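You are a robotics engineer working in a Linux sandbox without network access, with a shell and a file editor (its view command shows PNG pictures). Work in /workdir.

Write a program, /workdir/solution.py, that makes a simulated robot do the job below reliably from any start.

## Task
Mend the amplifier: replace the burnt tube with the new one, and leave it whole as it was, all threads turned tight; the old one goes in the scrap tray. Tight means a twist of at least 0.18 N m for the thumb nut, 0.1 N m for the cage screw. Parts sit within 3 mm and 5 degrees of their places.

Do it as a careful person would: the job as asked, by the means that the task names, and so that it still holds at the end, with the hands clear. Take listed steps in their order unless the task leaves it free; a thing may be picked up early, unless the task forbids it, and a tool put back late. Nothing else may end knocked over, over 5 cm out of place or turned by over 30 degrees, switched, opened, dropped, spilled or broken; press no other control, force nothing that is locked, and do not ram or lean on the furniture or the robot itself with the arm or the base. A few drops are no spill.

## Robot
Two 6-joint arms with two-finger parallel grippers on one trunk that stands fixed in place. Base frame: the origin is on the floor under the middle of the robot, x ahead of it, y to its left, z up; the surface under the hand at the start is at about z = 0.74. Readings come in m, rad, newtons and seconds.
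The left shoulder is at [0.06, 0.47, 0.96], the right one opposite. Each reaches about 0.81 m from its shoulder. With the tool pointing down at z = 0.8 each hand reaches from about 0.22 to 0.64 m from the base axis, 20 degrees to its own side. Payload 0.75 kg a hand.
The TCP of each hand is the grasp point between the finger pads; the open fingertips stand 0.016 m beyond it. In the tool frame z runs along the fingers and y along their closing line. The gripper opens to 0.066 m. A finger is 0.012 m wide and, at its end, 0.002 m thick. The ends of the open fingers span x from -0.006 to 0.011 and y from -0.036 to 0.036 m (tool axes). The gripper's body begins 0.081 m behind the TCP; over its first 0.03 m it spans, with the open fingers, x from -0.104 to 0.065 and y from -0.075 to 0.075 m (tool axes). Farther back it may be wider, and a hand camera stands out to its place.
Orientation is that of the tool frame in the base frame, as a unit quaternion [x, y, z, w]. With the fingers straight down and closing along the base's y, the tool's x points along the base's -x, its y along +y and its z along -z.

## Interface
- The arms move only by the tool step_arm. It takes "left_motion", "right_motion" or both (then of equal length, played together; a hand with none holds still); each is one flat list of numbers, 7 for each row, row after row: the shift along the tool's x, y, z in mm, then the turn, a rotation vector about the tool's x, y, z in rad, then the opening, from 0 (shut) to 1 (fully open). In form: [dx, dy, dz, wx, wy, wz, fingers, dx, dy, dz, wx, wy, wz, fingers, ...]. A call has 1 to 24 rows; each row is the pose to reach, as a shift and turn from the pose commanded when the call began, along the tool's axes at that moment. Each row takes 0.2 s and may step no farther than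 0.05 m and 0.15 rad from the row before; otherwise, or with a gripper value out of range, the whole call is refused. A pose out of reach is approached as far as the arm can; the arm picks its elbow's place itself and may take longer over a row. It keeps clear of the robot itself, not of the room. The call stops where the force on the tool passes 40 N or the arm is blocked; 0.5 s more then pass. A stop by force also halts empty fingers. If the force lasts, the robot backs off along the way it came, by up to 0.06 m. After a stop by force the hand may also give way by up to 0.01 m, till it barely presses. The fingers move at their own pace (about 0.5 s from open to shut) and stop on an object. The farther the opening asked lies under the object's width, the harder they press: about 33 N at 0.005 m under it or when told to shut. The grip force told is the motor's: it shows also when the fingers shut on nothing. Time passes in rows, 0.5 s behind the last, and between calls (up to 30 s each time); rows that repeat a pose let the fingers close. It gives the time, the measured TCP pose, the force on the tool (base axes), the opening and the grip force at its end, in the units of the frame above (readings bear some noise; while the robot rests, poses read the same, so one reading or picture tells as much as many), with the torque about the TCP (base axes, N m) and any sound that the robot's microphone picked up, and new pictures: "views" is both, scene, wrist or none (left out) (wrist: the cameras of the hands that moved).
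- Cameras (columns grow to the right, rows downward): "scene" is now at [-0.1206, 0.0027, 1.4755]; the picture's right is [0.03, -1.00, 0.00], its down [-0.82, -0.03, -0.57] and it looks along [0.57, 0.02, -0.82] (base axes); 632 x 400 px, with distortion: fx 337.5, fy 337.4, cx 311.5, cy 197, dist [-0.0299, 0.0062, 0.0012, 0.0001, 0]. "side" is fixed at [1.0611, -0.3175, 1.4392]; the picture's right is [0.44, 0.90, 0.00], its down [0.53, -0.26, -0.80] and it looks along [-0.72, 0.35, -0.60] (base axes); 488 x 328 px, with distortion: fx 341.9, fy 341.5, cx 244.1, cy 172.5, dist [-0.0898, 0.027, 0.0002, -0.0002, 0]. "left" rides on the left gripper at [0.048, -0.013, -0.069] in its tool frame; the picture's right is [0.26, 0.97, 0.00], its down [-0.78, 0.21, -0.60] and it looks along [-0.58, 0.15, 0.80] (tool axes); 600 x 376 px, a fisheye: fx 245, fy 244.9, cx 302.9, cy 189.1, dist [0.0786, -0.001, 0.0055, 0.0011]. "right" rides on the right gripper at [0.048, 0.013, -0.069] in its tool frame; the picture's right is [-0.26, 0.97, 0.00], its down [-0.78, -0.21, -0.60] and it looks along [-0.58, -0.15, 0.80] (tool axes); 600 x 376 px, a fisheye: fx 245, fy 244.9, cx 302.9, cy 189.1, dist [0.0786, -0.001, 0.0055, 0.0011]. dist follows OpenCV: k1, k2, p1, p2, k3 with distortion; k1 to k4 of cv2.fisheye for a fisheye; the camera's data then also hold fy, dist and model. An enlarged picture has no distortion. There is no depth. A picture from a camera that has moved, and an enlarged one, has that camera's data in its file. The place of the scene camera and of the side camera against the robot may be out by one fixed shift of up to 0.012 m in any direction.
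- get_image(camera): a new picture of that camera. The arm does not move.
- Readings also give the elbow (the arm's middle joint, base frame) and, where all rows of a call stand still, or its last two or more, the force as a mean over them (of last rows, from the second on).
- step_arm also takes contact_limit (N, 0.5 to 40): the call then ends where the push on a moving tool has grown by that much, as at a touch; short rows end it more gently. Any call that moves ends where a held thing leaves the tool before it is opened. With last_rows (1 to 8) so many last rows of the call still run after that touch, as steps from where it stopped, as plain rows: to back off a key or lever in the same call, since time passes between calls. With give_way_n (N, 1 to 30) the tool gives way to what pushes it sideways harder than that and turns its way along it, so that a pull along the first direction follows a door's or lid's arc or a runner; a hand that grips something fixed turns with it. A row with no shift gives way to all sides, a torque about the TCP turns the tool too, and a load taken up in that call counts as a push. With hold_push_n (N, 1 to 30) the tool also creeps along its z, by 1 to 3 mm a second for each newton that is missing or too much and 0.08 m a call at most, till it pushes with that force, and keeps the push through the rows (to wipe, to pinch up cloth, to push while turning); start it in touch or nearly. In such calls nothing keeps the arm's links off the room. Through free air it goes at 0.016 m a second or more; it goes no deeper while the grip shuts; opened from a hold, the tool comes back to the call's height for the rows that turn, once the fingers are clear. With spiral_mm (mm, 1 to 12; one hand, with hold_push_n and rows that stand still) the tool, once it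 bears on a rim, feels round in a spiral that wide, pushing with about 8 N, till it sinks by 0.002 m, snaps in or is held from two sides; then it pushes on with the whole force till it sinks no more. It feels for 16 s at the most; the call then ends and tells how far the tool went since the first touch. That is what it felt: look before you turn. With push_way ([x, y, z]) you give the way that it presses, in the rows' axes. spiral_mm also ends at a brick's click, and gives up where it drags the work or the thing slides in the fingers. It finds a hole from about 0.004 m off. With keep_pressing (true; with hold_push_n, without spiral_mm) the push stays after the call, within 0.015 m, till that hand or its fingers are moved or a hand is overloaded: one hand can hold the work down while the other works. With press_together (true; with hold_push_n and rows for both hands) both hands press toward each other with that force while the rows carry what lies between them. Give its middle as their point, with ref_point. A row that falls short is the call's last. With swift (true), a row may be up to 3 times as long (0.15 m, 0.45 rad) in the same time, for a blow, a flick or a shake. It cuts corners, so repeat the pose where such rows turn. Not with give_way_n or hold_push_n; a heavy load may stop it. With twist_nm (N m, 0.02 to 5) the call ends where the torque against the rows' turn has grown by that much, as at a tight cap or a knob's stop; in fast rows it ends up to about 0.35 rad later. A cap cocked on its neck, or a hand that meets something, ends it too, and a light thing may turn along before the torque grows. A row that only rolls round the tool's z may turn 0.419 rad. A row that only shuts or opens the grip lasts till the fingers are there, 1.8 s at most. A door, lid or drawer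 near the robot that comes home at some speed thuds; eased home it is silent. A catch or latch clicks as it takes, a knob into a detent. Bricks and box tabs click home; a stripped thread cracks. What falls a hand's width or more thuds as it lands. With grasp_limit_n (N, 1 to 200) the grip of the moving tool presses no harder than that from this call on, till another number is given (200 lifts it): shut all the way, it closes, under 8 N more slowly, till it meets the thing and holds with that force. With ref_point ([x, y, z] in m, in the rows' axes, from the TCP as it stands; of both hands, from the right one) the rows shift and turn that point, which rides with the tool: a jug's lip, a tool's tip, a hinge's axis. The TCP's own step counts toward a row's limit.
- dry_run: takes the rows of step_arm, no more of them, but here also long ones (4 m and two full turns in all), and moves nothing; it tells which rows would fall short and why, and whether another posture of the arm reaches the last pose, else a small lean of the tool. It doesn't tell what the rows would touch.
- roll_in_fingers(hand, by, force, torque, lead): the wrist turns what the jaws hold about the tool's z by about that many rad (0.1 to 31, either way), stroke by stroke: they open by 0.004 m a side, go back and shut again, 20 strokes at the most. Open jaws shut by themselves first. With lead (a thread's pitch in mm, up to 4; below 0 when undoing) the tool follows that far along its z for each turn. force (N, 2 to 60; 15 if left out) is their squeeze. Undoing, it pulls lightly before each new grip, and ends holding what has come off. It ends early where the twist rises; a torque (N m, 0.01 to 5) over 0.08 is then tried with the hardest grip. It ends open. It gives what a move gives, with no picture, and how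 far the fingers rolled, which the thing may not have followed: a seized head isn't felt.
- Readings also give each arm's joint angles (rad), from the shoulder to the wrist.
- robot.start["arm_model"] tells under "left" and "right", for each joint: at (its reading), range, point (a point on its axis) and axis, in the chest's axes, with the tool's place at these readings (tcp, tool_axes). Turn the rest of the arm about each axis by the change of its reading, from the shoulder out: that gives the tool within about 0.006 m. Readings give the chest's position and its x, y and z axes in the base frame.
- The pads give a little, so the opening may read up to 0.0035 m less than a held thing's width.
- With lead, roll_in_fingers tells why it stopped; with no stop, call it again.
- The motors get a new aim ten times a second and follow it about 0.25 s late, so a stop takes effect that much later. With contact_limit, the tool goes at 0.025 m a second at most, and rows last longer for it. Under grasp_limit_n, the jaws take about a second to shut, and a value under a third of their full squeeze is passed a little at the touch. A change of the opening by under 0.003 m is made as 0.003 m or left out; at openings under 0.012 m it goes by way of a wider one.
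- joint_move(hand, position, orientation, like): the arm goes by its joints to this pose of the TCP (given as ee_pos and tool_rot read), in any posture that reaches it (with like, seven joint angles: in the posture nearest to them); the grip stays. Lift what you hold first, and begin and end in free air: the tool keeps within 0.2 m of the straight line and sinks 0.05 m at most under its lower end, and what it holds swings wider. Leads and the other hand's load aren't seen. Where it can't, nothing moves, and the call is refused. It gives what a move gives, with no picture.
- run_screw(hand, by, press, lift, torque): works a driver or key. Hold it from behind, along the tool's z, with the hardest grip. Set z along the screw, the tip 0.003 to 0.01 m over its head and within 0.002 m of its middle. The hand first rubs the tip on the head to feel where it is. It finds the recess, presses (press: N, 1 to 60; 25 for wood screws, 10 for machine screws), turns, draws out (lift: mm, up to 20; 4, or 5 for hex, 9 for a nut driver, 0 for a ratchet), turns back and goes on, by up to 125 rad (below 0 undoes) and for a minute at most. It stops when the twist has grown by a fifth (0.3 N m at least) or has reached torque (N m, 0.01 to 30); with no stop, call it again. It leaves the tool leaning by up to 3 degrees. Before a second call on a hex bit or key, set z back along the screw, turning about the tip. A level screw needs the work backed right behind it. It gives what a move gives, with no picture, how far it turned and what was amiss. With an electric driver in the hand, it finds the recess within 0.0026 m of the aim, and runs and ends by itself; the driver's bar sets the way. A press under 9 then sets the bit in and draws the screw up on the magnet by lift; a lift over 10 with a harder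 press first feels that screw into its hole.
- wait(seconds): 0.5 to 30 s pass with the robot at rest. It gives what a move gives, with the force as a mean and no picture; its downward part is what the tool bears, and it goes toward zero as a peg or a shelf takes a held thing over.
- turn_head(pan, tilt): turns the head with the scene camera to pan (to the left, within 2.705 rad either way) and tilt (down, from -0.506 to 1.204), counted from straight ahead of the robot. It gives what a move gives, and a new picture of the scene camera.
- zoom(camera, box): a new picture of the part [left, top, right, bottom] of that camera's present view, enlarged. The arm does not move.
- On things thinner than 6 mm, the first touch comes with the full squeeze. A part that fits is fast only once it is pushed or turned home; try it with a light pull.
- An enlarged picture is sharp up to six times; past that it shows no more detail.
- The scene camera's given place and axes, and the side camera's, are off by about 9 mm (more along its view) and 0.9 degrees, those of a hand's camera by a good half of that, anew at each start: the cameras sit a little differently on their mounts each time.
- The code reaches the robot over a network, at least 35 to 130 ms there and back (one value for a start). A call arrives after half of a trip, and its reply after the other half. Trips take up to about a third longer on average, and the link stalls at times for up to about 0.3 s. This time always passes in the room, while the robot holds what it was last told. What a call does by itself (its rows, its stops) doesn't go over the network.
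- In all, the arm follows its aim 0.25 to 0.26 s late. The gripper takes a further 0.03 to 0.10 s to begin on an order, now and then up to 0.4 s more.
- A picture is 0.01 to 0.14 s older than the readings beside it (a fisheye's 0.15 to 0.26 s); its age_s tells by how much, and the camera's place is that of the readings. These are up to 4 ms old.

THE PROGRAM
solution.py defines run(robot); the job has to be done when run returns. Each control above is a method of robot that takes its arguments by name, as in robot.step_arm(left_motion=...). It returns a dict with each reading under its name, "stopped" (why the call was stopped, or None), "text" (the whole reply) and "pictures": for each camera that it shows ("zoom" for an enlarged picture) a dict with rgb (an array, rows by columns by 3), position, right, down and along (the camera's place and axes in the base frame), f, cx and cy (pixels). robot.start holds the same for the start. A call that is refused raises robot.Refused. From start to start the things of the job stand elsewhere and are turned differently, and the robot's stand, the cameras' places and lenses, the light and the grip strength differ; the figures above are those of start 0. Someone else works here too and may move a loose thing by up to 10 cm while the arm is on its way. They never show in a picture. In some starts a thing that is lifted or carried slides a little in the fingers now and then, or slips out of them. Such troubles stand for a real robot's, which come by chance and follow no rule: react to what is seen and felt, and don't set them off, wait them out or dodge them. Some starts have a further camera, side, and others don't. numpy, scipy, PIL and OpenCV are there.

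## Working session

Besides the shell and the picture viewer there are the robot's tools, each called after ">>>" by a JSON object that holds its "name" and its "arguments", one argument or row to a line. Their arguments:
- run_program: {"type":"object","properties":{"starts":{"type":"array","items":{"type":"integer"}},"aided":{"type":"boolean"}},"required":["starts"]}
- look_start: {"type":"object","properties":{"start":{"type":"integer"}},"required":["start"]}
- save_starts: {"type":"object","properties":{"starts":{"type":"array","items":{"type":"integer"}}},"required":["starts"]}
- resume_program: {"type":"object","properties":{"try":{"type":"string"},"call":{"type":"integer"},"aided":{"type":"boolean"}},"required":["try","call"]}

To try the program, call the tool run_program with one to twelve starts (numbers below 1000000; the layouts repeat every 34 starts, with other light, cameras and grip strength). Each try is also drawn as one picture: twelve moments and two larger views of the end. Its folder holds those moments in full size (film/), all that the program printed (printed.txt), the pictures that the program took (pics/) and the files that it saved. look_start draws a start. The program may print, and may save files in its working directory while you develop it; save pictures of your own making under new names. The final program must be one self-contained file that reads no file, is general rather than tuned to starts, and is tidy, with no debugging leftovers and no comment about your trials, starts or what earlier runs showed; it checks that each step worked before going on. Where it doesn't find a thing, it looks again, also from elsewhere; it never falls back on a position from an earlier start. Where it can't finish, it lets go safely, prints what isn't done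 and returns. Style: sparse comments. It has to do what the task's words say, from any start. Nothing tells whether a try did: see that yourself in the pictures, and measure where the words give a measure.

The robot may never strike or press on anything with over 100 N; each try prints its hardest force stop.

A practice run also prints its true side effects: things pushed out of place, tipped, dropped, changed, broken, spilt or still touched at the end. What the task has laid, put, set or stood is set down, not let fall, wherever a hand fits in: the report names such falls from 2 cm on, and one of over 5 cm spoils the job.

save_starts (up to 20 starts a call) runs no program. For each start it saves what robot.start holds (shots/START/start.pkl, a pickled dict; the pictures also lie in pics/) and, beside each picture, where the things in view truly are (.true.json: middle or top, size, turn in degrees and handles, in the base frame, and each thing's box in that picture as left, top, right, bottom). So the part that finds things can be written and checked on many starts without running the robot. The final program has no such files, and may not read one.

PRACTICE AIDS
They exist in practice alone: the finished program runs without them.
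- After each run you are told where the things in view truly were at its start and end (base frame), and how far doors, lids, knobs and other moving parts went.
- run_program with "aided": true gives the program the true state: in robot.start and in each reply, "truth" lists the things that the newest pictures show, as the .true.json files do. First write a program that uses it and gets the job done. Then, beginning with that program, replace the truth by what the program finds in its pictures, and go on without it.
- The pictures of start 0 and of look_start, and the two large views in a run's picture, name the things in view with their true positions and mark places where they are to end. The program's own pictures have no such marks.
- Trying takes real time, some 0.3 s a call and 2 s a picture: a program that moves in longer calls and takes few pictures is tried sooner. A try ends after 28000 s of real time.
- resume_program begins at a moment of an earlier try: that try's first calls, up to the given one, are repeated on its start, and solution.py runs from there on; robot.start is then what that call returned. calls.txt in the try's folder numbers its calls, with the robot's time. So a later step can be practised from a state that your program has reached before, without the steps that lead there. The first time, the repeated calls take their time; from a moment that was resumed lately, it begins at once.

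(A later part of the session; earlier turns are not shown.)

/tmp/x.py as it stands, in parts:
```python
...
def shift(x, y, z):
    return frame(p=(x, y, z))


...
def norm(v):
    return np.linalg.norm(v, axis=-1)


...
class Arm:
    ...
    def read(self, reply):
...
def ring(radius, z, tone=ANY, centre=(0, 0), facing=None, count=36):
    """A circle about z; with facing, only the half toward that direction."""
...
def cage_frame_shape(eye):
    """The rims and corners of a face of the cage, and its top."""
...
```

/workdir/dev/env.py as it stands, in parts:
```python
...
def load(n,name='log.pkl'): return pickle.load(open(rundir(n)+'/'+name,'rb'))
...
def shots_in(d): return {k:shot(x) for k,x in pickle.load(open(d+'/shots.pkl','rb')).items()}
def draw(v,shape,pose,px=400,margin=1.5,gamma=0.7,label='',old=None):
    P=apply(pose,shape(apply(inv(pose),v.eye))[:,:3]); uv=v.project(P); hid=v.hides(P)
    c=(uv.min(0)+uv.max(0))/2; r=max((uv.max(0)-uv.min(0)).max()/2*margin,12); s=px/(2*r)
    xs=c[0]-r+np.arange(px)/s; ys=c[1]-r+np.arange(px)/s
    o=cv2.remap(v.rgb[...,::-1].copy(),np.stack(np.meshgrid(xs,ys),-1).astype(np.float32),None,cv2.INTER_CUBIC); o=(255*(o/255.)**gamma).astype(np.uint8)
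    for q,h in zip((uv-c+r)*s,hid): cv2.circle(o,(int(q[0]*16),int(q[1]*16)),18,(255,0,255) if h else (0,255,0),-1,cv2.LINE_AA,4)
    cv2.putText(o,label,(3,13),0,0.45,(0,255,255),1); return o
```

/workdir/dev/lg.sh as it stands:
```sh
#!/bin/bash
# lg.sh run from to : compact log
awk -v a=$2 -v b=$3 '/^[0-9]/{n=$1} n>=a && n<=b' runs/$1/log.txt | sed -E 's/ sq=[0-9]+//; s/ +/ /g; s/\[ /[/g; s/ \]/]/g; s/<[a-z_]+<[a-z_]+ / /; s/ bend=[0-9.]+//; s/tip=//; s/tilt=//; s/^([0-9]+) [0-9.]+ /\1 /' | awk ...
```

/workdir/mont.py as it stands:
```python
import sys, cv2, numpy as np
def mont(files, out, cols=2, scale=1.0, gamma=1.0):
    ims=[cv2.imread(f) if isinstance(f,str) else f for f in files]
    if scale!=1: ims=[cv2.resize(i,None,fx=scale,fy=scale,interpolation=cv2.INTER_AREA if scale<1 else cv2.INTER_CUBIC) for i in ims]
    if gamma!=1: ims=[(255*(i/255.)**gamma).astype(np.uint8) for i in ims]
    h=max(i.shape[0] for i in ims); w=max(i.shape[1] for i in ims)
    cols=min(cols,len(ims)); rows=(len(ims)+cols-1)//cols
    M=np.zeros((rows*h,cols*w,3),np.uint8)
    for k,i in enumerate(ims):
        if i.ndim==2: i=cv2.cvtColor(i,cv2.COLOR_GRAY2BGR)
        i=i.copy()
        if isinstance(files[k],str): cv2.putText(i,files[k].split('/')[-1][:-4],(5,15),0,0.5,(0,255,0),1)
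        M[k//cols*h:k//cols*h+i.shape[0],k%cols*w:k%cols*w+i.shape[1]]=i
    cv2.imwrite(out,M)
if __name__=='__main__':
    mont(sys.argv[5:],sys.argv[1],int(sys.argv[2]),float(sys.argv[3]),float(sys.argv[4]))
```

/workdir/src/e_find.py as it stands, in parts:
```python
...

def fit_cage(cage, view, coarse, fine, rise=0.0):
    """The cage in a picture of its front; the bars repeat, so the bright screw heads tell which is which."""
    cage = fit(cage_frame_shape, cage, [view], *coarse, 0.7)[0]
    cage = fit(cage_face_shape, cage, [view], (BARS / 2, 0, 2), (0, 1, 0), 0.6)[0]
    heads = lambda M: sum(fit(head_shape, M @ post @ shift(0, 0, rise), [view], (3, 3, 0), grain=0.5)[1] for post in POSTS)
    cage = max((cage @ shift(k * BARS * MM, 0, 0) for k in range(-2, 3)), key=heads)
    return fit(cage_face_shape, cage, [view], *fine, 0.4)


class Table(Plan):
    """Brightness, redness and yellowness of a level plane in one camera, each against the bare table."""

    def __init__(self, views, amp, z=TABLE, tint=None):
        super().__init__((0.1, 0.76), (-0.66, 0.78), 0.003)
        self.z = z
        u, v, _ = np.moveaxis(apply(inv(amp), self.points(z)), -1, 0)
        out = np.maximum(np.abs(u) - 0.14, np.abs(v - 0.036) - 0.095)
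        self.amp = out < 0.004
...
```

```bash
cd /workdir; dev/lg.sh 077_start321 164 245 | grep -v "^[0-9]* zoom" | cut -c1-200 | sed -E 's/ v=[0-9]//; s/ q6=[-0-9.]+//' | tail -75
```

```text
# off [[-4.1, 5.9, 58.8], [-5.0, 16.8, 59.9], [1.1, 9.8, 18.0], [0.2, 20.8, 19.0]] [-10.8895 -0.721 -1.4574]
196 l place n=12 [456.1 85.2 939.3] [4. -51.1] w=12.9 F=[-2.8 15. 9.5]  miss [0.6 -10.9 12.3] bias [-9.6 -11.1 -3.9]
197 l place n=7 [461.6 84.3 942.9] [4.5 -50.6] w=12.2 F=[2.2 20.8 3.]  miss [-6.9 -10.4 7.8] bias [-15. -15. 3.1]
198 l place n=7 [459.8 83.4 940.8] [4.8 -50.2] w=12.4 F=[12.3 16.6 -4.6]  miss [-4.3 -9.6 9.5] bias [-15. -15. 11.7]
199 l place n=7 [458.1 82.3 945.2] [4.7 -50.2] w=12.4 F=[14.8 13.7 -5.8]  miss [-2.7 -8.6 5.] bias [-15. -15. 15.]
200 l place n=7 [456.7 81.5 946.8] [4. -50.1] w=12.4 F=[11.6 16. -6.6]  miss [-1.4 -7.8 3.2] bias [-15. -15. 15.]
201 l place n=7 [456.1 80.7 948.9] [4.3 -50.1] w=12.4 F=[12.4 15.4 -6.1]  miss [-0.8 -7. 1.2] bias [-15. -15. 15.]
202 l place n=7 [458.1 79.4 955.7] [4.7 -50.2] w=12.4 F=[3.2 20.2 0.3]  miss [-2.6 -5.7 -5.5] bias [-15. -15. 10.1]
# fit35 cage_frame_shape at [458.7 118.5 923.9] moved [-0. 2.2 -20.] [5.5 0.2 0.] merit 0.33
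# fit36 cage_face_shape at [458.8 115.7 923.5] moved [0.1 -2.8 -0.5] [0.4 0. 0.] merit 0.27
# fit37 cage_face_shape at [458.1 138.5 923.9] moved [-0. 0.2 0.5] [0.3 -0. 0.5] merit 0.27
# fit38 cage_frame_shape at [456.7 138.6 925.6] moved [-1.4 0.1 1.7] [-0.1 0.1 -0.] merit 0.21
# fit39 cage_face_shape at [456.6 138.7 925.7] moved [-0.1 0.1 0.1] [0.1 -0.2 -0.] merit 0.22
# off [[-0.6, 3.8, 12.5], [-0.4, -2.1, 12.8], [5.9, 5.1, 34.6], [6.2, -0.9, 34.9]] [5.8911 0.1695 -1.7493]
205 l place n=7 [455.8 76.9 955.2] [3.8 -48.7] w=12.4 F=[12.4 11.3 3.8]  miss [-1.9 -3.7 -7.1] bias [-15. -15. 3.7]
206 l place n=6 [454.4 76.7 955.1] [3.5 -48.9] w=12.4 F=[3.7 13.7 4.1]  miss [-0.7 -3.5 -6.8] bias [-15. -15. -2.5]
# fit40 cage_frame_shape at [456.7 120.8 953.8] moved [-0.2 6.8 8.5] [8.7 -0.1 0.3] merit 0.40
# fit41 cage_face_shape at [456.7 121.3 953.5] moved [0. 0.5 -0.3] [-0.7 0. -0.] merit 0.48
# fit42 cage_face_shape at [456.7 120.9 953.9] moved [-0. -0.4 0.4] [-0.3 -0.1 -1.2] merit 0.55
# fit43 cage_frame_shape at [458.6 121.1 952.5] moved [1.9 0.2 -1.4] [0.3 -1.3 0.2] merit 0.41
# fit44 cage_face_shape at [458.5 121.4 952.6] moved [-0.1 0.3 0.1] [-0.2 -0.2 -0.1] merit 0.44
# off [[6.0, 11.4, 41.5], [9.8, 16.3, 41.9], [0.3, 12.3, 22.9], [4.1, 17.2, 23.2]] [-4.9003 3.6841 1.6686]
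209 l place n=8 [456.8 79.3 943.8] [4.2 -53.] w=12.4 F=[1.7 22.9 9.5]  miss [-2.3 -12.5 4.8] bias [-15. -15. 1.9]
210 l place n=7 [457.4 78.9 944.] [4. -52.9] w=12.4 F=[0.3 21.7 7.8]  miss [-2.8 -12.2 4.4] bias [-15. -15. 5.8]
211 l place n=7 [457.8 78.6 943.8] [3.7 -52.7] w=12.4 F=[2.1 23. 4.2]  miss [-3.2 -11.9 4.3] bias [-15. -15. 9.7]
212 l place n=7 [458.6 78.7 944.2] [3.8 -52.7] w=12.4 F=[5.8 23.2 2.8]  miss [-3.9 -12. 3.8] bias [-15. -15. 13.1]
213 l place n=7 [457.2 78.3 943.7] [3.7 -52.7] w=12.4 F=[10.5 18.9 1.3]  miss [-2.6 -11.6 4.4] bias [-15. -15. 15.]
214 l place n=7 [457.2 78.7 944.3] [3.6 -52.6] w=12.4 F=[10.9 18.3 -1.6]  miss [-2.6 -12.1 3.5] bias [-15. -15. 15.]
215 l place n=7 [456.5 78.5 944.5] [3.4 -52.5] w=12.4 F=[7.3 21.9 -2.1]  miss [-1.9 -11.9 3.2] bias [-15. -15. 15.]
# fit45 cage_frame_shape at [458.3 123.6 947.8] moved [0.3 1.2 12.5] [3.2 0. -0.1] merit 0.35
# fit46 cage_face_shape at [458.4 123.1 947.8] moved [0. -0.6 0.] [-0. -0. 0.] merit 0.35
# fit47 cage_face_shape at [458.7 100.3 948.] moved [0. -0.2 0.1] [-0.2 -0.3 -0.4] merit 0.34
# fit48 cage_frame_shape at [461.2 100.9 946.9] moved [2.5 0.6 -1.1] [0.4 -2.2 0.3] merit 0.27
# fit49 cage_face_shape at [461.4 100.9 946.8] moved [0.1 0.1 -0.1] [-0.4 -0.3 0.] merit 0.31
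# off [[-0.5, 11.0, 8.3], [-2.1, 7.4, 8.4], [3.6, 11.4, 21.3], [1.9, 7.9, 21.4]] [3.457 -1.649 -1.035]
218 l place n=7 [457.6 78. 944.2] [3.3 -51.9] w=12.2 F=[8.8 20.3 -3.2]  miss [-3.3 -11.7 2.3] bias [-15. -15. 15.]
219 l place n=7 [457.3 77.8 944.7] [3.4 -51.9] w=12.4 F=[10.6 19.9 -1.6]  miss [-3.2 -11.5 1.7] bias [-15. -15. 15.]
220 l place n=7 [456.8 77.7 944.6] [3.2 -51.8] w=12.4 F=[9.8 19.4 -2.7]  miss [-2.7 -11.4 1.7] bias [-15. -15. 15.]
221 l place n=7 [456.9 77.7 945.1] [3.4 -51.9] w=12.4 F=[3.9 22. -0.9]  miss [-2.7 -11.3 1.3] bias [-15. -15. 15.]
222 l place n=7 [457.5 77.5 945.7] [3.5 -51.9] w=12.4 F=[5.9 22. -1.4]  miss [-3.2 -11.2 0.8] bias [-15. -15. 15.]
223 l place n=7 [456.6 77.2 946.7] [3.3 -52.] w=12.4 F=[12.2 17.5 -1.4]  miss [-2.6 -10.8 -0.1] bias [-15. -15. 15.]
224 l place n=7 [456.4 76.8 947.3] [3.3 -51.8] w=12.4 F=[2.7 22.6 -1.6]  miss [-2.4 -10.5 -1.] bias [-15. -15. 14.4]
# fit50 cage_frame_shape at [458.7 122.6 952.] moved [0.1 1.5 12.6] [1.9 0. -0.] merit 0.41
# fit51 cage_face_shape at [458.7 122.5 952.1] moved [0. -0.1 0.1] [-0.2 -0. 0.] merit 0.40
# fit52 cage_face_shape at [458.8 99.8 951.9] moved [-0. -0.1 -0.2] [-0.4 -0.4 -0.6] merit 0.41
# fit53 cage_frame_shape at [461. 100.1 948.5] moved [2.2 0.4 -3.4] [-0.3 -1. 0.5] merit 0.28
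# fit54 cage_face_shape at [461.1 101.1 948.] moved [0.1 0.9 -0.4] [-0.2 -0.2 -0.1] merit 0.33
# off [[1.4, 10.1, 15.9], [0.7, 8.5, 15.9], [3.1, 10.2, 22.1], [2.4, 8.6, 22.1]] [1.649 -0.7146 -0.4352]
227 l place n=7 [456.7 76.6 947.9] [3.3 -51.7] w=12.4 F=[6.4 20.5 -1.5]  miss [-3. -10.3 -2.] bias [-15. -15. 12.7]
228 l place n=7 [455.1 76.3 948.2] [3.4 -51.8] w=12.4 F=[6.4 20.4 0.3]  miss [-1.6 -10. -2.1] bias [-15. -15. 10.7]
# fit55 cage_frame_shape at [457.6 122.5 952.5] moved [-0.1 1.9 11.9] [1.3 -0. 0.] merit 0.44
# fit56 cage_face_shape at [457.6 122.7 952.2] moved [0. 0.2 -0.4] [-0.4 0. -0.] merit 0.46
# fit57 cage_face_shape at [457.6 100. 952.6] moved [-0. -0.1 0.2] [-0.3 -0.1 -0.7] merit 0.43
# fit58 cage_frame_shape at [460.2 100.5 948.8] moved [2.6 0.4 -3.8] [-0.1 -0.5 0.8] merit 0.29
# fit59 cage_face_shape at [460.5 101.1 948.8] moved [0.3 0.6 0.] [-0.1 -0.1 -0.1] merit 0.33
# off [[1.6, 9.7, 17.5], [2.0, 8.3, 17.5], [1.7, 9.8, 22.8], [2.1, 8.4, 22.8]] [1.4041 0.3814 -0.0221]
231 l place n=7 [456.2 75. 949.3] [3.6 -51.5] w=12.4 F=[8.3 20.9 2.5]  miss [-2.5 -8.7 -3.5] bias [-15. -15. 7.5]
232 l place n=7 [457.5 74.3 949.4] [3.6 -51.5] w=12.4 F=[2.3 24.4 3.9]  miss [-3.5 -8.1 -3.8] bias [-15. -15. 4.1]
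# fit60 cage_frame_shape at [459.6 121.5 945.5] moved [-0. 2.8 3.3] [1. 0. -0.] merit 0.45
# fit61 cage_face_shape at [459.6 122.2 945.1] moved [-0. 0.7 -0.4] [-0.6 -0. 0.] merit 0.53
# fit62 cage_face_shape at [459.6 121.9 945.6] moved [0. -0.3 0.5] [-0.1 -0.3 -0.6] merit 0.55
# fit63 cage_frame_shape at [462.9 123. 943.5] moved [3.2 1.1 -2.1] [0.2 -1.5 0.1] merit 0.37
# fit64 cage_face_shape at [462.5 122.9 943.7] moved [-0.3 -0.1 0.2] [0.1 -0.1 0.4] merit 0.41
# off [[6.0, 12.3, 22.6], [7.7, 12.0, 22.6], [7.6, 12.3, 23.9], [9.2, 12.0, 23.9]] [0.3336 1.6621 -0.4256]
235 l place n=7 [458.3 72.7 952.1] [2.8 -51.8] w=12.4 F=[4.6 25.4 7.9]  miss [-7. -10.6 -7.2] bias [-15. -15. -2.3]
236 l place n=6 [456.8 72.4 947.5] [2.6 -51.9] w=12.4 F=[4.8 24.4 9.6]  miss [-5.7 -10.3 -2.3] bias [-15. -15. -4.4]
237 l place n=7 [457.8 72.4 947.6] [2.9 -51.9] w=12.2 F=[0.1 25.6 9.6]  miss [-6.4 -10.3 -2.4] bias [-15. -15. -6.5]
# fit65 cage_frame_shape at [462.5 122.1 940.9] moved [-0. 1.2 0.1] [0.6 0. -0.] merit 0.49
# fit66 cage_face_shape at [462.5 121.9 940.8] moved [0. -0.2 -0.2] [-0.1 -0. 0.] merit 0.55
# fit67 cage_face_shape at [462.5 122. 940.6] moved [-0. 0.1 -0.1] [-0.1 -0.1 0.1] merit 0.54
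# fit68 cage_frame_shape at [462.9 122.3 941.2] moved [0.4 0.3 0.6] [0.6 -2.1 0.4] merit 0.38
# fit69 cage_face_shape at [462.8 122.1 941.3] moved [-0.1 -0.1 0.1] [0.1 -0.1 0.1] merit 0.40
# off [[5.1, 11.5, 20.6], [7.2, 11.4, 20.6], [9.1, 11.6, 21.1], [11.2, 11.5, 21.1]] [0.1132 2.065 -1.0775]
240 l lower<cage_on n=9 [457.4 73. 935.1] [1.3 -52.4] w=12.2 F=[-4.3 2.6 4.2] stops so far: 1, the hardest at 40 N | stopped in row 8 (left hand): the force on 
241 get_image 
```

```bash
cd /workdir; dev/lg.sh 077_start321 164 195 | grep -v "^[0-9]* zoom" | sed -E 's/ v=[0-9]//; s/ q6=[-0-9.]+//; s/cage_//; s/_shape//' | cut -c1-130 | grep -v "^# fit.*face.*moved \[[-0-9.]* [-0-9.]* [-0-9.]*\] \[[-0-9.]* -\?0\. -\?0\.\]" | sed -n 6,60p
```

```text
168 r go n=14 [300.2 -377.5 1041.1] [0.2 0.1] w=66.0 F=[10.1 3.2 2.6] 
# fit16 frame at [459.9 106.8 920.5] moved [3.8 -3.8 0.] [0. 0. 0.1] merit 0.56
# fit18 face at [459.3 84.2 920.7] moved [-0.6 -0. 0.3] [0.1 -0.5 0.] merit 0.61
170 l set_grip n=1 [456.7 3.8 953.] [9. -10.9] w=38.4 F=[3.2 -2.7 -4.] 
171 l go n=24 [455.3 83.6 976.] [0.4 -25.5] w=38.4 F=[19.7 -14.4 3.9] 
172 l go n=6 [456.2 104. 966.9] [0.3 -29.] w=38.4 F=[7.2 -4.7 5.4] 
173 l place n=6 [456.1 104.1 956.] [0.3 -28.6] w=38.4 F=[0.9 -0.1 5.7]  miss [0. -1.6 -1.6] bias [0. -1.2 -1.2]
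174 l place n=7 [455. 100.2 954.2] [0.3 -29.] w=38.4 F=[3.9 -1.9 6.7]  miss [1.1 2.3 0.2] bias [0.7 0.9 -1.1]
175 l place n=7 [455.4 101.5 953.] [0.5 -28.9] w=38.4 F=[-1.7 0.5 3.1]  miss [0.7 1. 1.4] bias [1. 1.4 -0.2]
176 l lower n=6 [456.6 102.4 930.] [-0.2 -28.5] w=38.4 F=[1.7 -1.2 6.6] 
177 l set_grip n=1 [456.7 102.2 928.5] [-0. -28.6] w=13.6 F=[5.8 -3.4 7.9] 
178 l go<lift_cage n=6 [456.8 101.4 940.9] [-0.4 -28.6] w=13.6 F=[-1. -1.2 -13.6] 
# fit19 frame at [456.7 131.6 940.2] moved [0. 21.9 7.4] [0.4 0. -0.] merit 0.53
# fit21 face at [456.7 131.8 941.2] moved [0. -0.2 0.5] [0.1 0.4 -0.1] merit 0.60
# rises [21.6437 19.8734]
180 l go<lift_cage n=12 [451.7 100.7 1075.2] [0.1 -29.2] w=13.6 F=[-20.3 12.3 -15.4] 
181 r go n=1 [300. -379.6 1039.6] [-0.4 -0.2] w=66.0 F=[-8.9 -4.1 -7.6] 
182 l go<on n=1 [452.1 99.3 1063.] [-0.3 -29.2] w=13.6 F=[22.7 -13.4 4.7] 
183 l go<on n=4 [450.4 79.2 1069.9] [0.3 -29.4] w=13.6 F=[-22.2 16.3 -15.7] 
# fit22 frame at [450.5 109.4 1072.1] moved [-0. -0.1 2.4] [-0.1 0. -0.] merit 0.59
# fit24 face at [450.5 109.3 1071.9] moved [0. -0.2 -0.2] [-0.2 0.4 -0.3] merit 0.69
185 l go<on n=13 [454.3 81.6 959.1] [1.3 -29.2] w=13.6 F=[4.6 0.2 5.6] 
186 r set_grip n=1 [300.8 -379. 1040.3] [-0.4 -0.2] w=66.0 F=[-7.2 -1.7 -4.2] 
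187 r go n=15 [436.8 -105.5 955.5] [0.2 19.7] w=66.0 F=[3.1 0.6 6.5] 
# fit25 frame at [454. 115.6 961.3] moved [-0. 3.9 0.] [11.5 0. 0.1] merit 0.59
# fit27 face at [454. 115.6 961.3] moved [0. 0.1 -0.2] [-0.1 0.2 0.2] merit 0.61
# fit28 frame at [456.4 116. 959.1] moved [2.4 0.4 -2.3] [0.1 0.7 0.4] merit 0.45
# fit29 face at [456.7 116.1 958.7] moved [0.3 0.1 -0.3] [0.1 -0.1 0.1] merit 0.45
190 l place n=8 [460.7 78.1 960.4] [2.5 -39.5] w=13.6 F=[4.6 2.3 10.5]  miss [-6.3 -1.1 -14.2] bias [-5.7 -0.7 -12.7]
191 l place n=6 [459.8 77.8 960.1] [3.6 -40.3] w=13.6 F=[10.6 2.5 18.4]  miss [-5.4 -0.7 -13.3] bias [-10.6 -1. -15.]
192 l place n=7 [453.1 77.4 959.6] [3.6 -40.3] w=13.6 F=[6.5 5.6 18.2]  miss [1. -0.3 -12.9] bias [-10. -1.1 -15.]
193 l place n=7 [454.1 77.5 959.3] [3.8 -40.2] w=13.6 F=[2.7 8.4 17.8]  miss [0.2 -0.4 -12.6] bias [-9.9 -1.3 -15.]
# fit30 frame at [455.7 116.9 954.3] moved [-0.3 6. 3.2] [13.3 0.4 0.4] merit 0.45
# fit32 face at [455.6 117. 954.9] moved [-0. -0.2 0.4] [-0.1 0.7 -0.3] merit 0.52
# fit33 frame at [454.8 116.1 958.6] moved [-0.9 -0.8 3.7] [0.1 1.8 0.1] merit 0.46
# off [[-4.1, 5.9, 58.8], [-5.0, 16.8, 59.9], [1.1, 9.8, 18.0], [0.2, 20.8, 19.0]] [-10.8895 -0.721 -1.4574]
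```

```bash
cd /workdir; rm -f v/a.png; python - <<'E'
exec(open('/workdir/dev/env.py').read())
d='runs/077_start321'; F=pickle.load(open(d+'/fits.pkl','rb')); S=shots_in(d)
ims=[]
for i in (18,21):
    f=F[i]; v=S[f['views'][0]]; M=f['pose']
    print([round(sum(fit(head_shape,M@shift(k*BARS*MM,0,0)@p@shift(0,0,0.006*(i==18)),[v],(3,3,0),grain=0.5)[1] for p in POSTS),2) for k in range(-3,4)])
    print([round(fit(cage_face_shape,M@shift(k*BARS*MM,0,0),[v],(1,1,1),grain=0.5)[1],2) for k in range(-3,4)])
    ims.append(draw(v,cage_frame_shape,M,640,1.2))
cv2.imwrite('v/a.png',np.hstack(ims))
E
```

```text
[0.4, 0.46, 0.42, 0.56, 0.42, 0.21, 0.21]
[0.56, 0.64, 0.55, 0.61, 0.58, 0.58, 0.59]
[0.02, 0.03, 0.23, 1.58, 0.12, 0.29, 0.21]
[0.56, 0.55, 0.56, 0.6, 0.53, 0.51, 0.49]
```

View /workdir/v/a.png

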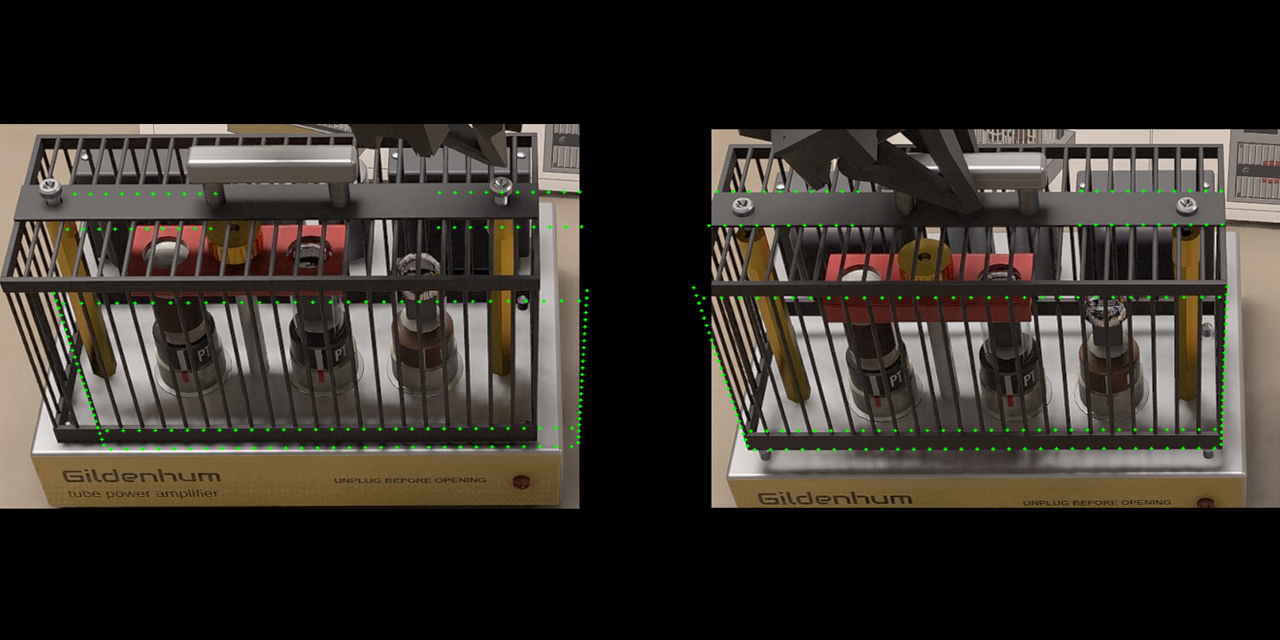

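```bash
cd /workdir; python - <<'E'
p='src/e_find.py'; s=open(p).read()
i=s.index('def fit_cage('); j=s.index('class Table(')
s=s[:i]+'''def fit_cage(cage, view, way, coarse, fine, rise=0.0):
    """The cage in a picture of its front, sought also along a direction, and how well its screw heads agree.

    Bars and rims repeat, so the bright heads tell which is which.
    """
    heads = lambda M: sum(fit(head_shape, M @ post @ shift(0, 0, rise), [view], (3, 3, 0), grain=0.5)[1] for post in POSTS)
    found = []
    for step in (0, 1, -1, 2, -2, 3, -3):
        pose = fit(cage_frame_shape, cage @ shift(*way * step * 0.008), [view], *coarse, 0.7)[0]
        pose = fit(cage_face_shape, pose, [view], (BARS / 2, 0, 2), (0, 1, 0), 0.6)[0]
        found += [(heads(M), M) for M in (pose @ shift(k * BARS * MM, 0, 0) for k in range(-2, 3))]
        merit, best = max(found, key=lambda pair: pair[0])
        if merit > 1.15:
            break
    return fit(cage_face_shape, best, [view], *fine, 0.4)[0], merit


'''+s[j:]
open(p,'w').write(s)
E
cat > dev/t_cagefit.py <<'E'
exec(open('/workdir/dev/env.py').read())
rng=np.random.default_rng(0)
for d in sorted(_g.glob('runs/077_*')+_g.glob('runs/065_*')):
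    try: F=pickle.load(open(d+'/fits.pkl','rb')); S=shots_in(d)
    except Exception as e: print(d,e); continue
    out=[]; n=0
    for i,f in enumerate(F):
        if f['name']=='cage_frame_shape' and len(f['views'])==1 and f['shifts'][0]>=12:
            v=S[f['views'][0]]; seat=f['shifts'][1]>20
            if not seat:
                n+=1
                if n>4: continue
            t=time.time()
            if seat: M,q=fit_cage(f['guess'],v,Y,((20,6,0),(0,0,2)),((2.5,6,6),(1,1,1)),0.006)
            else: M,q=fit_cage(f['guess'],v,Z,((14,0,6),(0,6,0)),((2,0,2),(0.6,1,1)))
            old=next(g for g in F[i+2:] if g['name'] in('cage_face_shape','cage_front_shape'))['pose']
            out.append(f"{'S' if seat else ''}{q:.2f}/{norm((M-old)[:3,3])*1000:.0f}/{time.time()-t:.1f}s")
    print(d[5:],*out,flush=True)
E
python dev/t_cagefit.py
```

```text
065_start103 S1.48/0/0.1s 1.58/0/0.1s 1.66/0/0.1s 1.65/0/0.1s 1.66/0/0.1s
065_start181 S0.65/42/0.6s
065_start200 S1.68/0/0.1s 1.62/0/0.1s 1.66/0/0.1s 1.67/0/0.1s
065_start201 S1.11/11/0.5s
065_start218 S1.66/1/0.3s 1.49/0/0.1s 1.61/0/0.1s 1.61/0/0.1s 1.52/0/0.1s
065_start219 S1.48/1/0.1s
065_start235 S1.44/1/0.4s
065_start263 S0.69/16/0.6s 1.49/0/0.1s 1.60/0/0.1s 1.62/0/0.1s 1.62/0/0.1s
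065_start287 S1.50/0/0.1s 1.56/0/0.1s 1.63/0/0.1s 1.63/0/0.1s
065_start299 S1.60/1/0.2s 1.56/0/0.1s 1.64/0/0.1s 1.63/0/0.1s 0.85/22/0.6s
077_start306 S1.61/0/0.1s 1.63/0/0.1s 1.58/0/0.1s 1.63/0/0.1s 1.64/0/0.1s
077_start307 S1.51/1/0.3s 1.64/0/0.1s 1.59/0/0.1s 1.63/0/0.1s 1.64/0/0.1s
077_start308 S1.67/0/0.1s 1.64/0/0.1s 1.56/0/0.1s 1.63/0/0.1s 1.64/0/0.1s
077_start310 S1.44/0/0.2s 1.60/1/0.1s 1.56/0/0.1s 1.59/0/0.1s 1.58/0/0.1s
077_start317 S1.48/4/0.1s 1.61/0/0.1s 1.47/0/0.1s 1.60/0/0.1s 1.60/0/0.1s
077_start321 S0.94/13/0.6s 1.58/1/0.1s 1.52/0/0.1s 1.59/0/0.1s 1.34/1/0.1s
```

```bash
cd /workdir; rm -f v/a.png; python - <<'E'
exec(open('/workdir/dev/env.py').read())
ims=[]
for d in ('065_start181','065_start263','077_start321','065_start201','077_start317','065_start235'):
    d='runs/'+d; F=pickle.load(open(d+'/fits.pkl','rb')); S=shots_in(d)
    f=next(f for f in F if f['name']=='cage_frame_shape' and len(f['views'])==1 and f['shifts'][1]>20); v=S[f['views'][0]]
    M,q=fit_cage(f['guess'],v,Y,((20,6,0),(0,0,2)),((2.5,6,6),(1,1,1)),0.006)
    sh=lambda eye: np.vstack([cage_frame_shape(eye)]+[ring(5,9,LIGHT,(s*108,0),count=10) for s in (1,-1)])
    print(d,(inv(f['guess'])@M)[:3,3]*1000,q)
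    ims.append(draw(v,sh,M,440,1.15,label=d[9:])[60:380])
cv2.imwrite('v/a.png',np.vstack([np.hstack(ims[:3]),np.hstack(ims[3:])]))
E
```

```text
runs/065_start181 [  8.0519 -25.7608  -2.5957] 0.6530019180435274
runs/065_start263 [ 3.049  -5.3089 -4.3732] 0.6946803827577046
runs/077_start321 [14.5304  7.2062  2.7066] 0.9370682767311107
runs/065_start201 [1.0723 8.1794 8.9678] 1.1076126788452987
runs/077_start317 [  3.4613 -12.1007   8.6573] 1.478672971913101
runs/065_start235 [  4.5018 -20.398    1.1717] 1.4384096372976072
```

View /workdir/v/a.png

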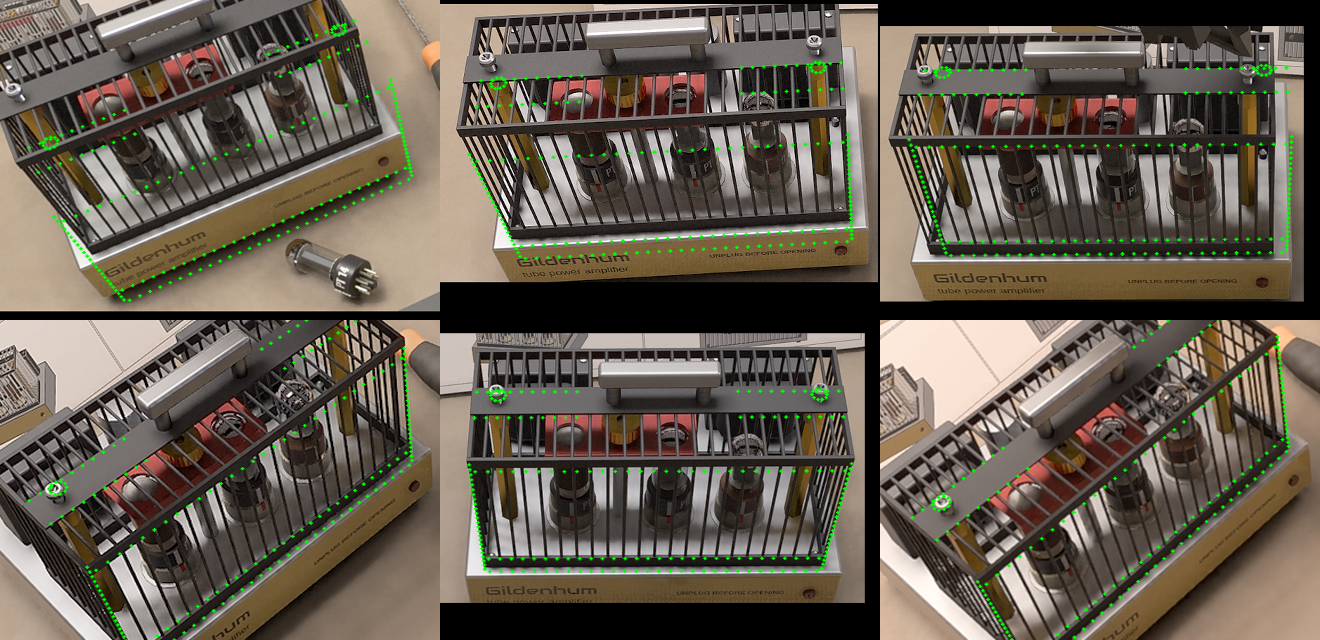

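```bash
cd /workdir; python - <<'E'
import re,glob
for d in sorted(glob.glob('runs/077_*')):
    L=open(d+'/log.txt').read().splitlines(); out=[]
    for i,l in enumerate(L):
        if l.startswith('# head'):
            m=[re.search(r'merit (\S+)',x)[1][1:] for x in L[i-3:i] if 'merit' in x]
            v=re.findall(r'-?\d+\.\d*',l); out.append('('+','.join(f'{float(x):.1f}' for x in v)+')'+''.join(m))
    print(d[-3:],' '.join(out[:17]))
E
```

```text
306 (0.0,0.0,0.0).54.64.74 (0.0,0.0,0.0).76.70.56 (0.1,-0.1,5.7).54.60.72 (0.1,-0.2,5.9).76.62.57 ().29.13.22 (0.0,-0.3,5.5).54.58.74 (1.2,-0.9,5.5).24.27.26
307 (0.0,0.0,0.0).62.74.77 (0.0,0.0,0.0).68.74.59 (0.2,-0.2,6.2).65.71.75 (-0.1,-0.2,6.5).69.72.58 (-0.1,-0.4,6.5).65.71.75 ().20.22.24 (-2.6,-2.4,6.3).52.47.48 (0.2,0.1,6.8).59.72.68 (-0.3,-0.1,6.1).65.71.76
308 (0.0,0.0,0.0).67.76.75 (0.0,0.0,0.0).68.74.58 (-0.0,0.1,5.6).67.75.73 (-0.1,-0.2,5.7).68.72.58 (1.6,-0.6,-1.3).33.23.29 (2.2,-2.6,3.8).27.22.23 ().31.18.24 (3.0,-4.7,3.4).22.22.29 (-1.0,-3.8,5.1).52.51.57 (-0.0,-0.1,6.2).56.73.67 (0.1,0.1,5.4).67.75.75 (0.1,-0.2,6.1).68.73.58
310 (0.0,0.0,0.0).67.68.74 (0.0,0.0,0.0).71.61.63 (-0.1,-0.1,6.2).72.65.67 (0.3,-0.2,6.4).66.61.70 ().32.13.21 (-1.4,1.8,2.5).26.36.30 (1.4,-2.7,3.6).37.30.24 (-2.4,-0.3,3.0).29.34.21 (-0.0,-1.6,6.3).26.24.29 (1.6,2.6,2.0).27.27.24 (3.2,1.3,6.1).24.23.28 (1.3,1.3,3.0).29.27.31 ().20.42.27 (-1.0,-2.6,9.7).31.23.20 (-0.6,-1.9,7.0).28.30.24 ().27.16.06 (0.2,-0.3,-5.7).30.36.44
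317 (0.0,0.0,0.0).65.57.80 (0.0,0.0,0.0).60.76.60 (-0.0,-0.2,6.4).53.50.76 (-0.0,-0.2,6.5).63.73.61 ().32.15.20 (0.0,-0.1,6.1).53.49.77 ().24.20.25 (0.1,1.1,3.7).28.24.29 (-3.2,3.9,4.4).44.48.29 (0.0,-0.2,6.7).53.54.77 (0.1,-0.1,6.6).53.50.77 ().30.19.22 (0.6,2.5,2.0).27.25.41 (-1.2,0.2,1.2).22.38.27
321 (0.0,0.0,0.0).65.68.75 (0.0,0.0,0.0).78.65.66
```

```bash
cd /workdir; cat > dev/t_heads.py <<'E'
exec(open('/workdir/dev/env.py').read())
for d in ['runs/077_start306','runs/077_start307','runs/077_start310','runs/077_start317','runs/065_start103','runs/065_start200','runs/065_start287']:
    F=pickle.load(open(d+'/fits.pkl','rb')); S=shots_in(d); out=[]
    for i,f in enumerate(F):
        if f['name']=='cage_frame_shape' and len(f['views'])==1 and f['shifts'][0]==14 and len(out)<6:
            v=S[f['views'][0]]; M,q=fit_cage(f['guess'],v,Z,((14,0,6),(0,6,0)),((2,0,2),(0.6,1,1)))
            H=[fit(head_shape,M@p,[v],(2,2,0),grain=0.3)[0] for p in POSTS]
            out.append(f"z{(M[2,3]-0.92)*1000:.0f}:"+' '.join(f'{x:.1f}' for h,p in zip(H,POSTS) for x in (inv(M@p)@h)[:2,3]*1000))
    print(d[-3:],' | '.join(out))
E
python dev/t_heads.py; cat runs/0[56]*/log.txt | grep "screw_shape" | awk '{print $NF}' | sort -n | awk '{a[NR]=$1}END{print NR,a[1],a[int(NR*0.01)],a[int(NR*0.03)],a[int(NR*0.05)],a[int(NR*0.1)],a[int(NR*0.5)]}'; for f in runs/05[3-9]*/log.txt runs/065*/log.txt; do grep "screw_shape" $f | head -12 | awk '{print $NF}' | sort -n | head -1; done | sort -n | tr '\n' ' '
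```

```text
306 z14:0.2 -0.1 -0.3 0.3 | z147:0.1 -0.2 -0.3 0.6 | z35:0.1 0.1 -0.2 0.4 | z18:0.2 0.1 -0.2 0.2 | z18:0.2 0.1 -0.2 0.4 | z-0:1.2 -0.4 -0.3 -1.9
307 z11:0.7 -0.3 -0.8 -0.5 | z138:1.0 -0.2 -0.6 -0.4 | z36:0.6 -0.3 -0.8 -0.4 | z17:0.5 -0.2 -0.6 -0.1 | z16:0.6 -0.2 -0.6 -0.2 | z-1:1.1 -1.4 0.6 -1.7
310 z11:-1.2 0.5 1.9 4.5 | z142:-1.1 0.6 1.6 4.2 | z30:-1.5 0.1 1.6 4.4 | z20:-0.8 0.3 1.7 3.4 | z16:-1.3 0.0 1.4 4.0 | z17:-1.1 0.1 1.8 3.9
317 z12:-1.1 0.9 0.3 0.8 | z143:-1.7 1.6 0.9 2.0 | z39:-1.4 1.0 0.1 1.4 | z16:-1.3 0.7 0.0 1.2 | z19:-1.3 0.6 0.0 1.0 | z-0:-0.1 -1.8 0.7 -1.5
103 z145:1.1 -0.1 0.3 0.2 | z39:0.6 -0.0 -0.0 0.7 | z11:0.7 0.3 0.2 1.0 | z14:0.9 0.0 0.1 0.4 | z15:0.7 0.0 0.0 0.6
200 z140:0.5 -0.3 0.5 -1.2 | z28:0.6 -1.3 -0.2 -1.0 | z11:0.9 -1.4 -0.0 -1.6
287 z146:-0.5 -0.6 -1.0 -0.7 | z38:-0.8 -0.6 -1.3 -0.2 | z18:-0.7 -0.9 -1.4 -0.3
678 0.08 0.09 0.17 0.19 0.25 0.65
0.46 0.48 0.50 0.51 0.52 0.52 0.53 0.54 0.55 0.56 0.56 0.57 0.57 0.58 0.58 0.59 0.59 0.60 0.60 0.60 0.61 0.61 0.61 0.62 0.62 
```

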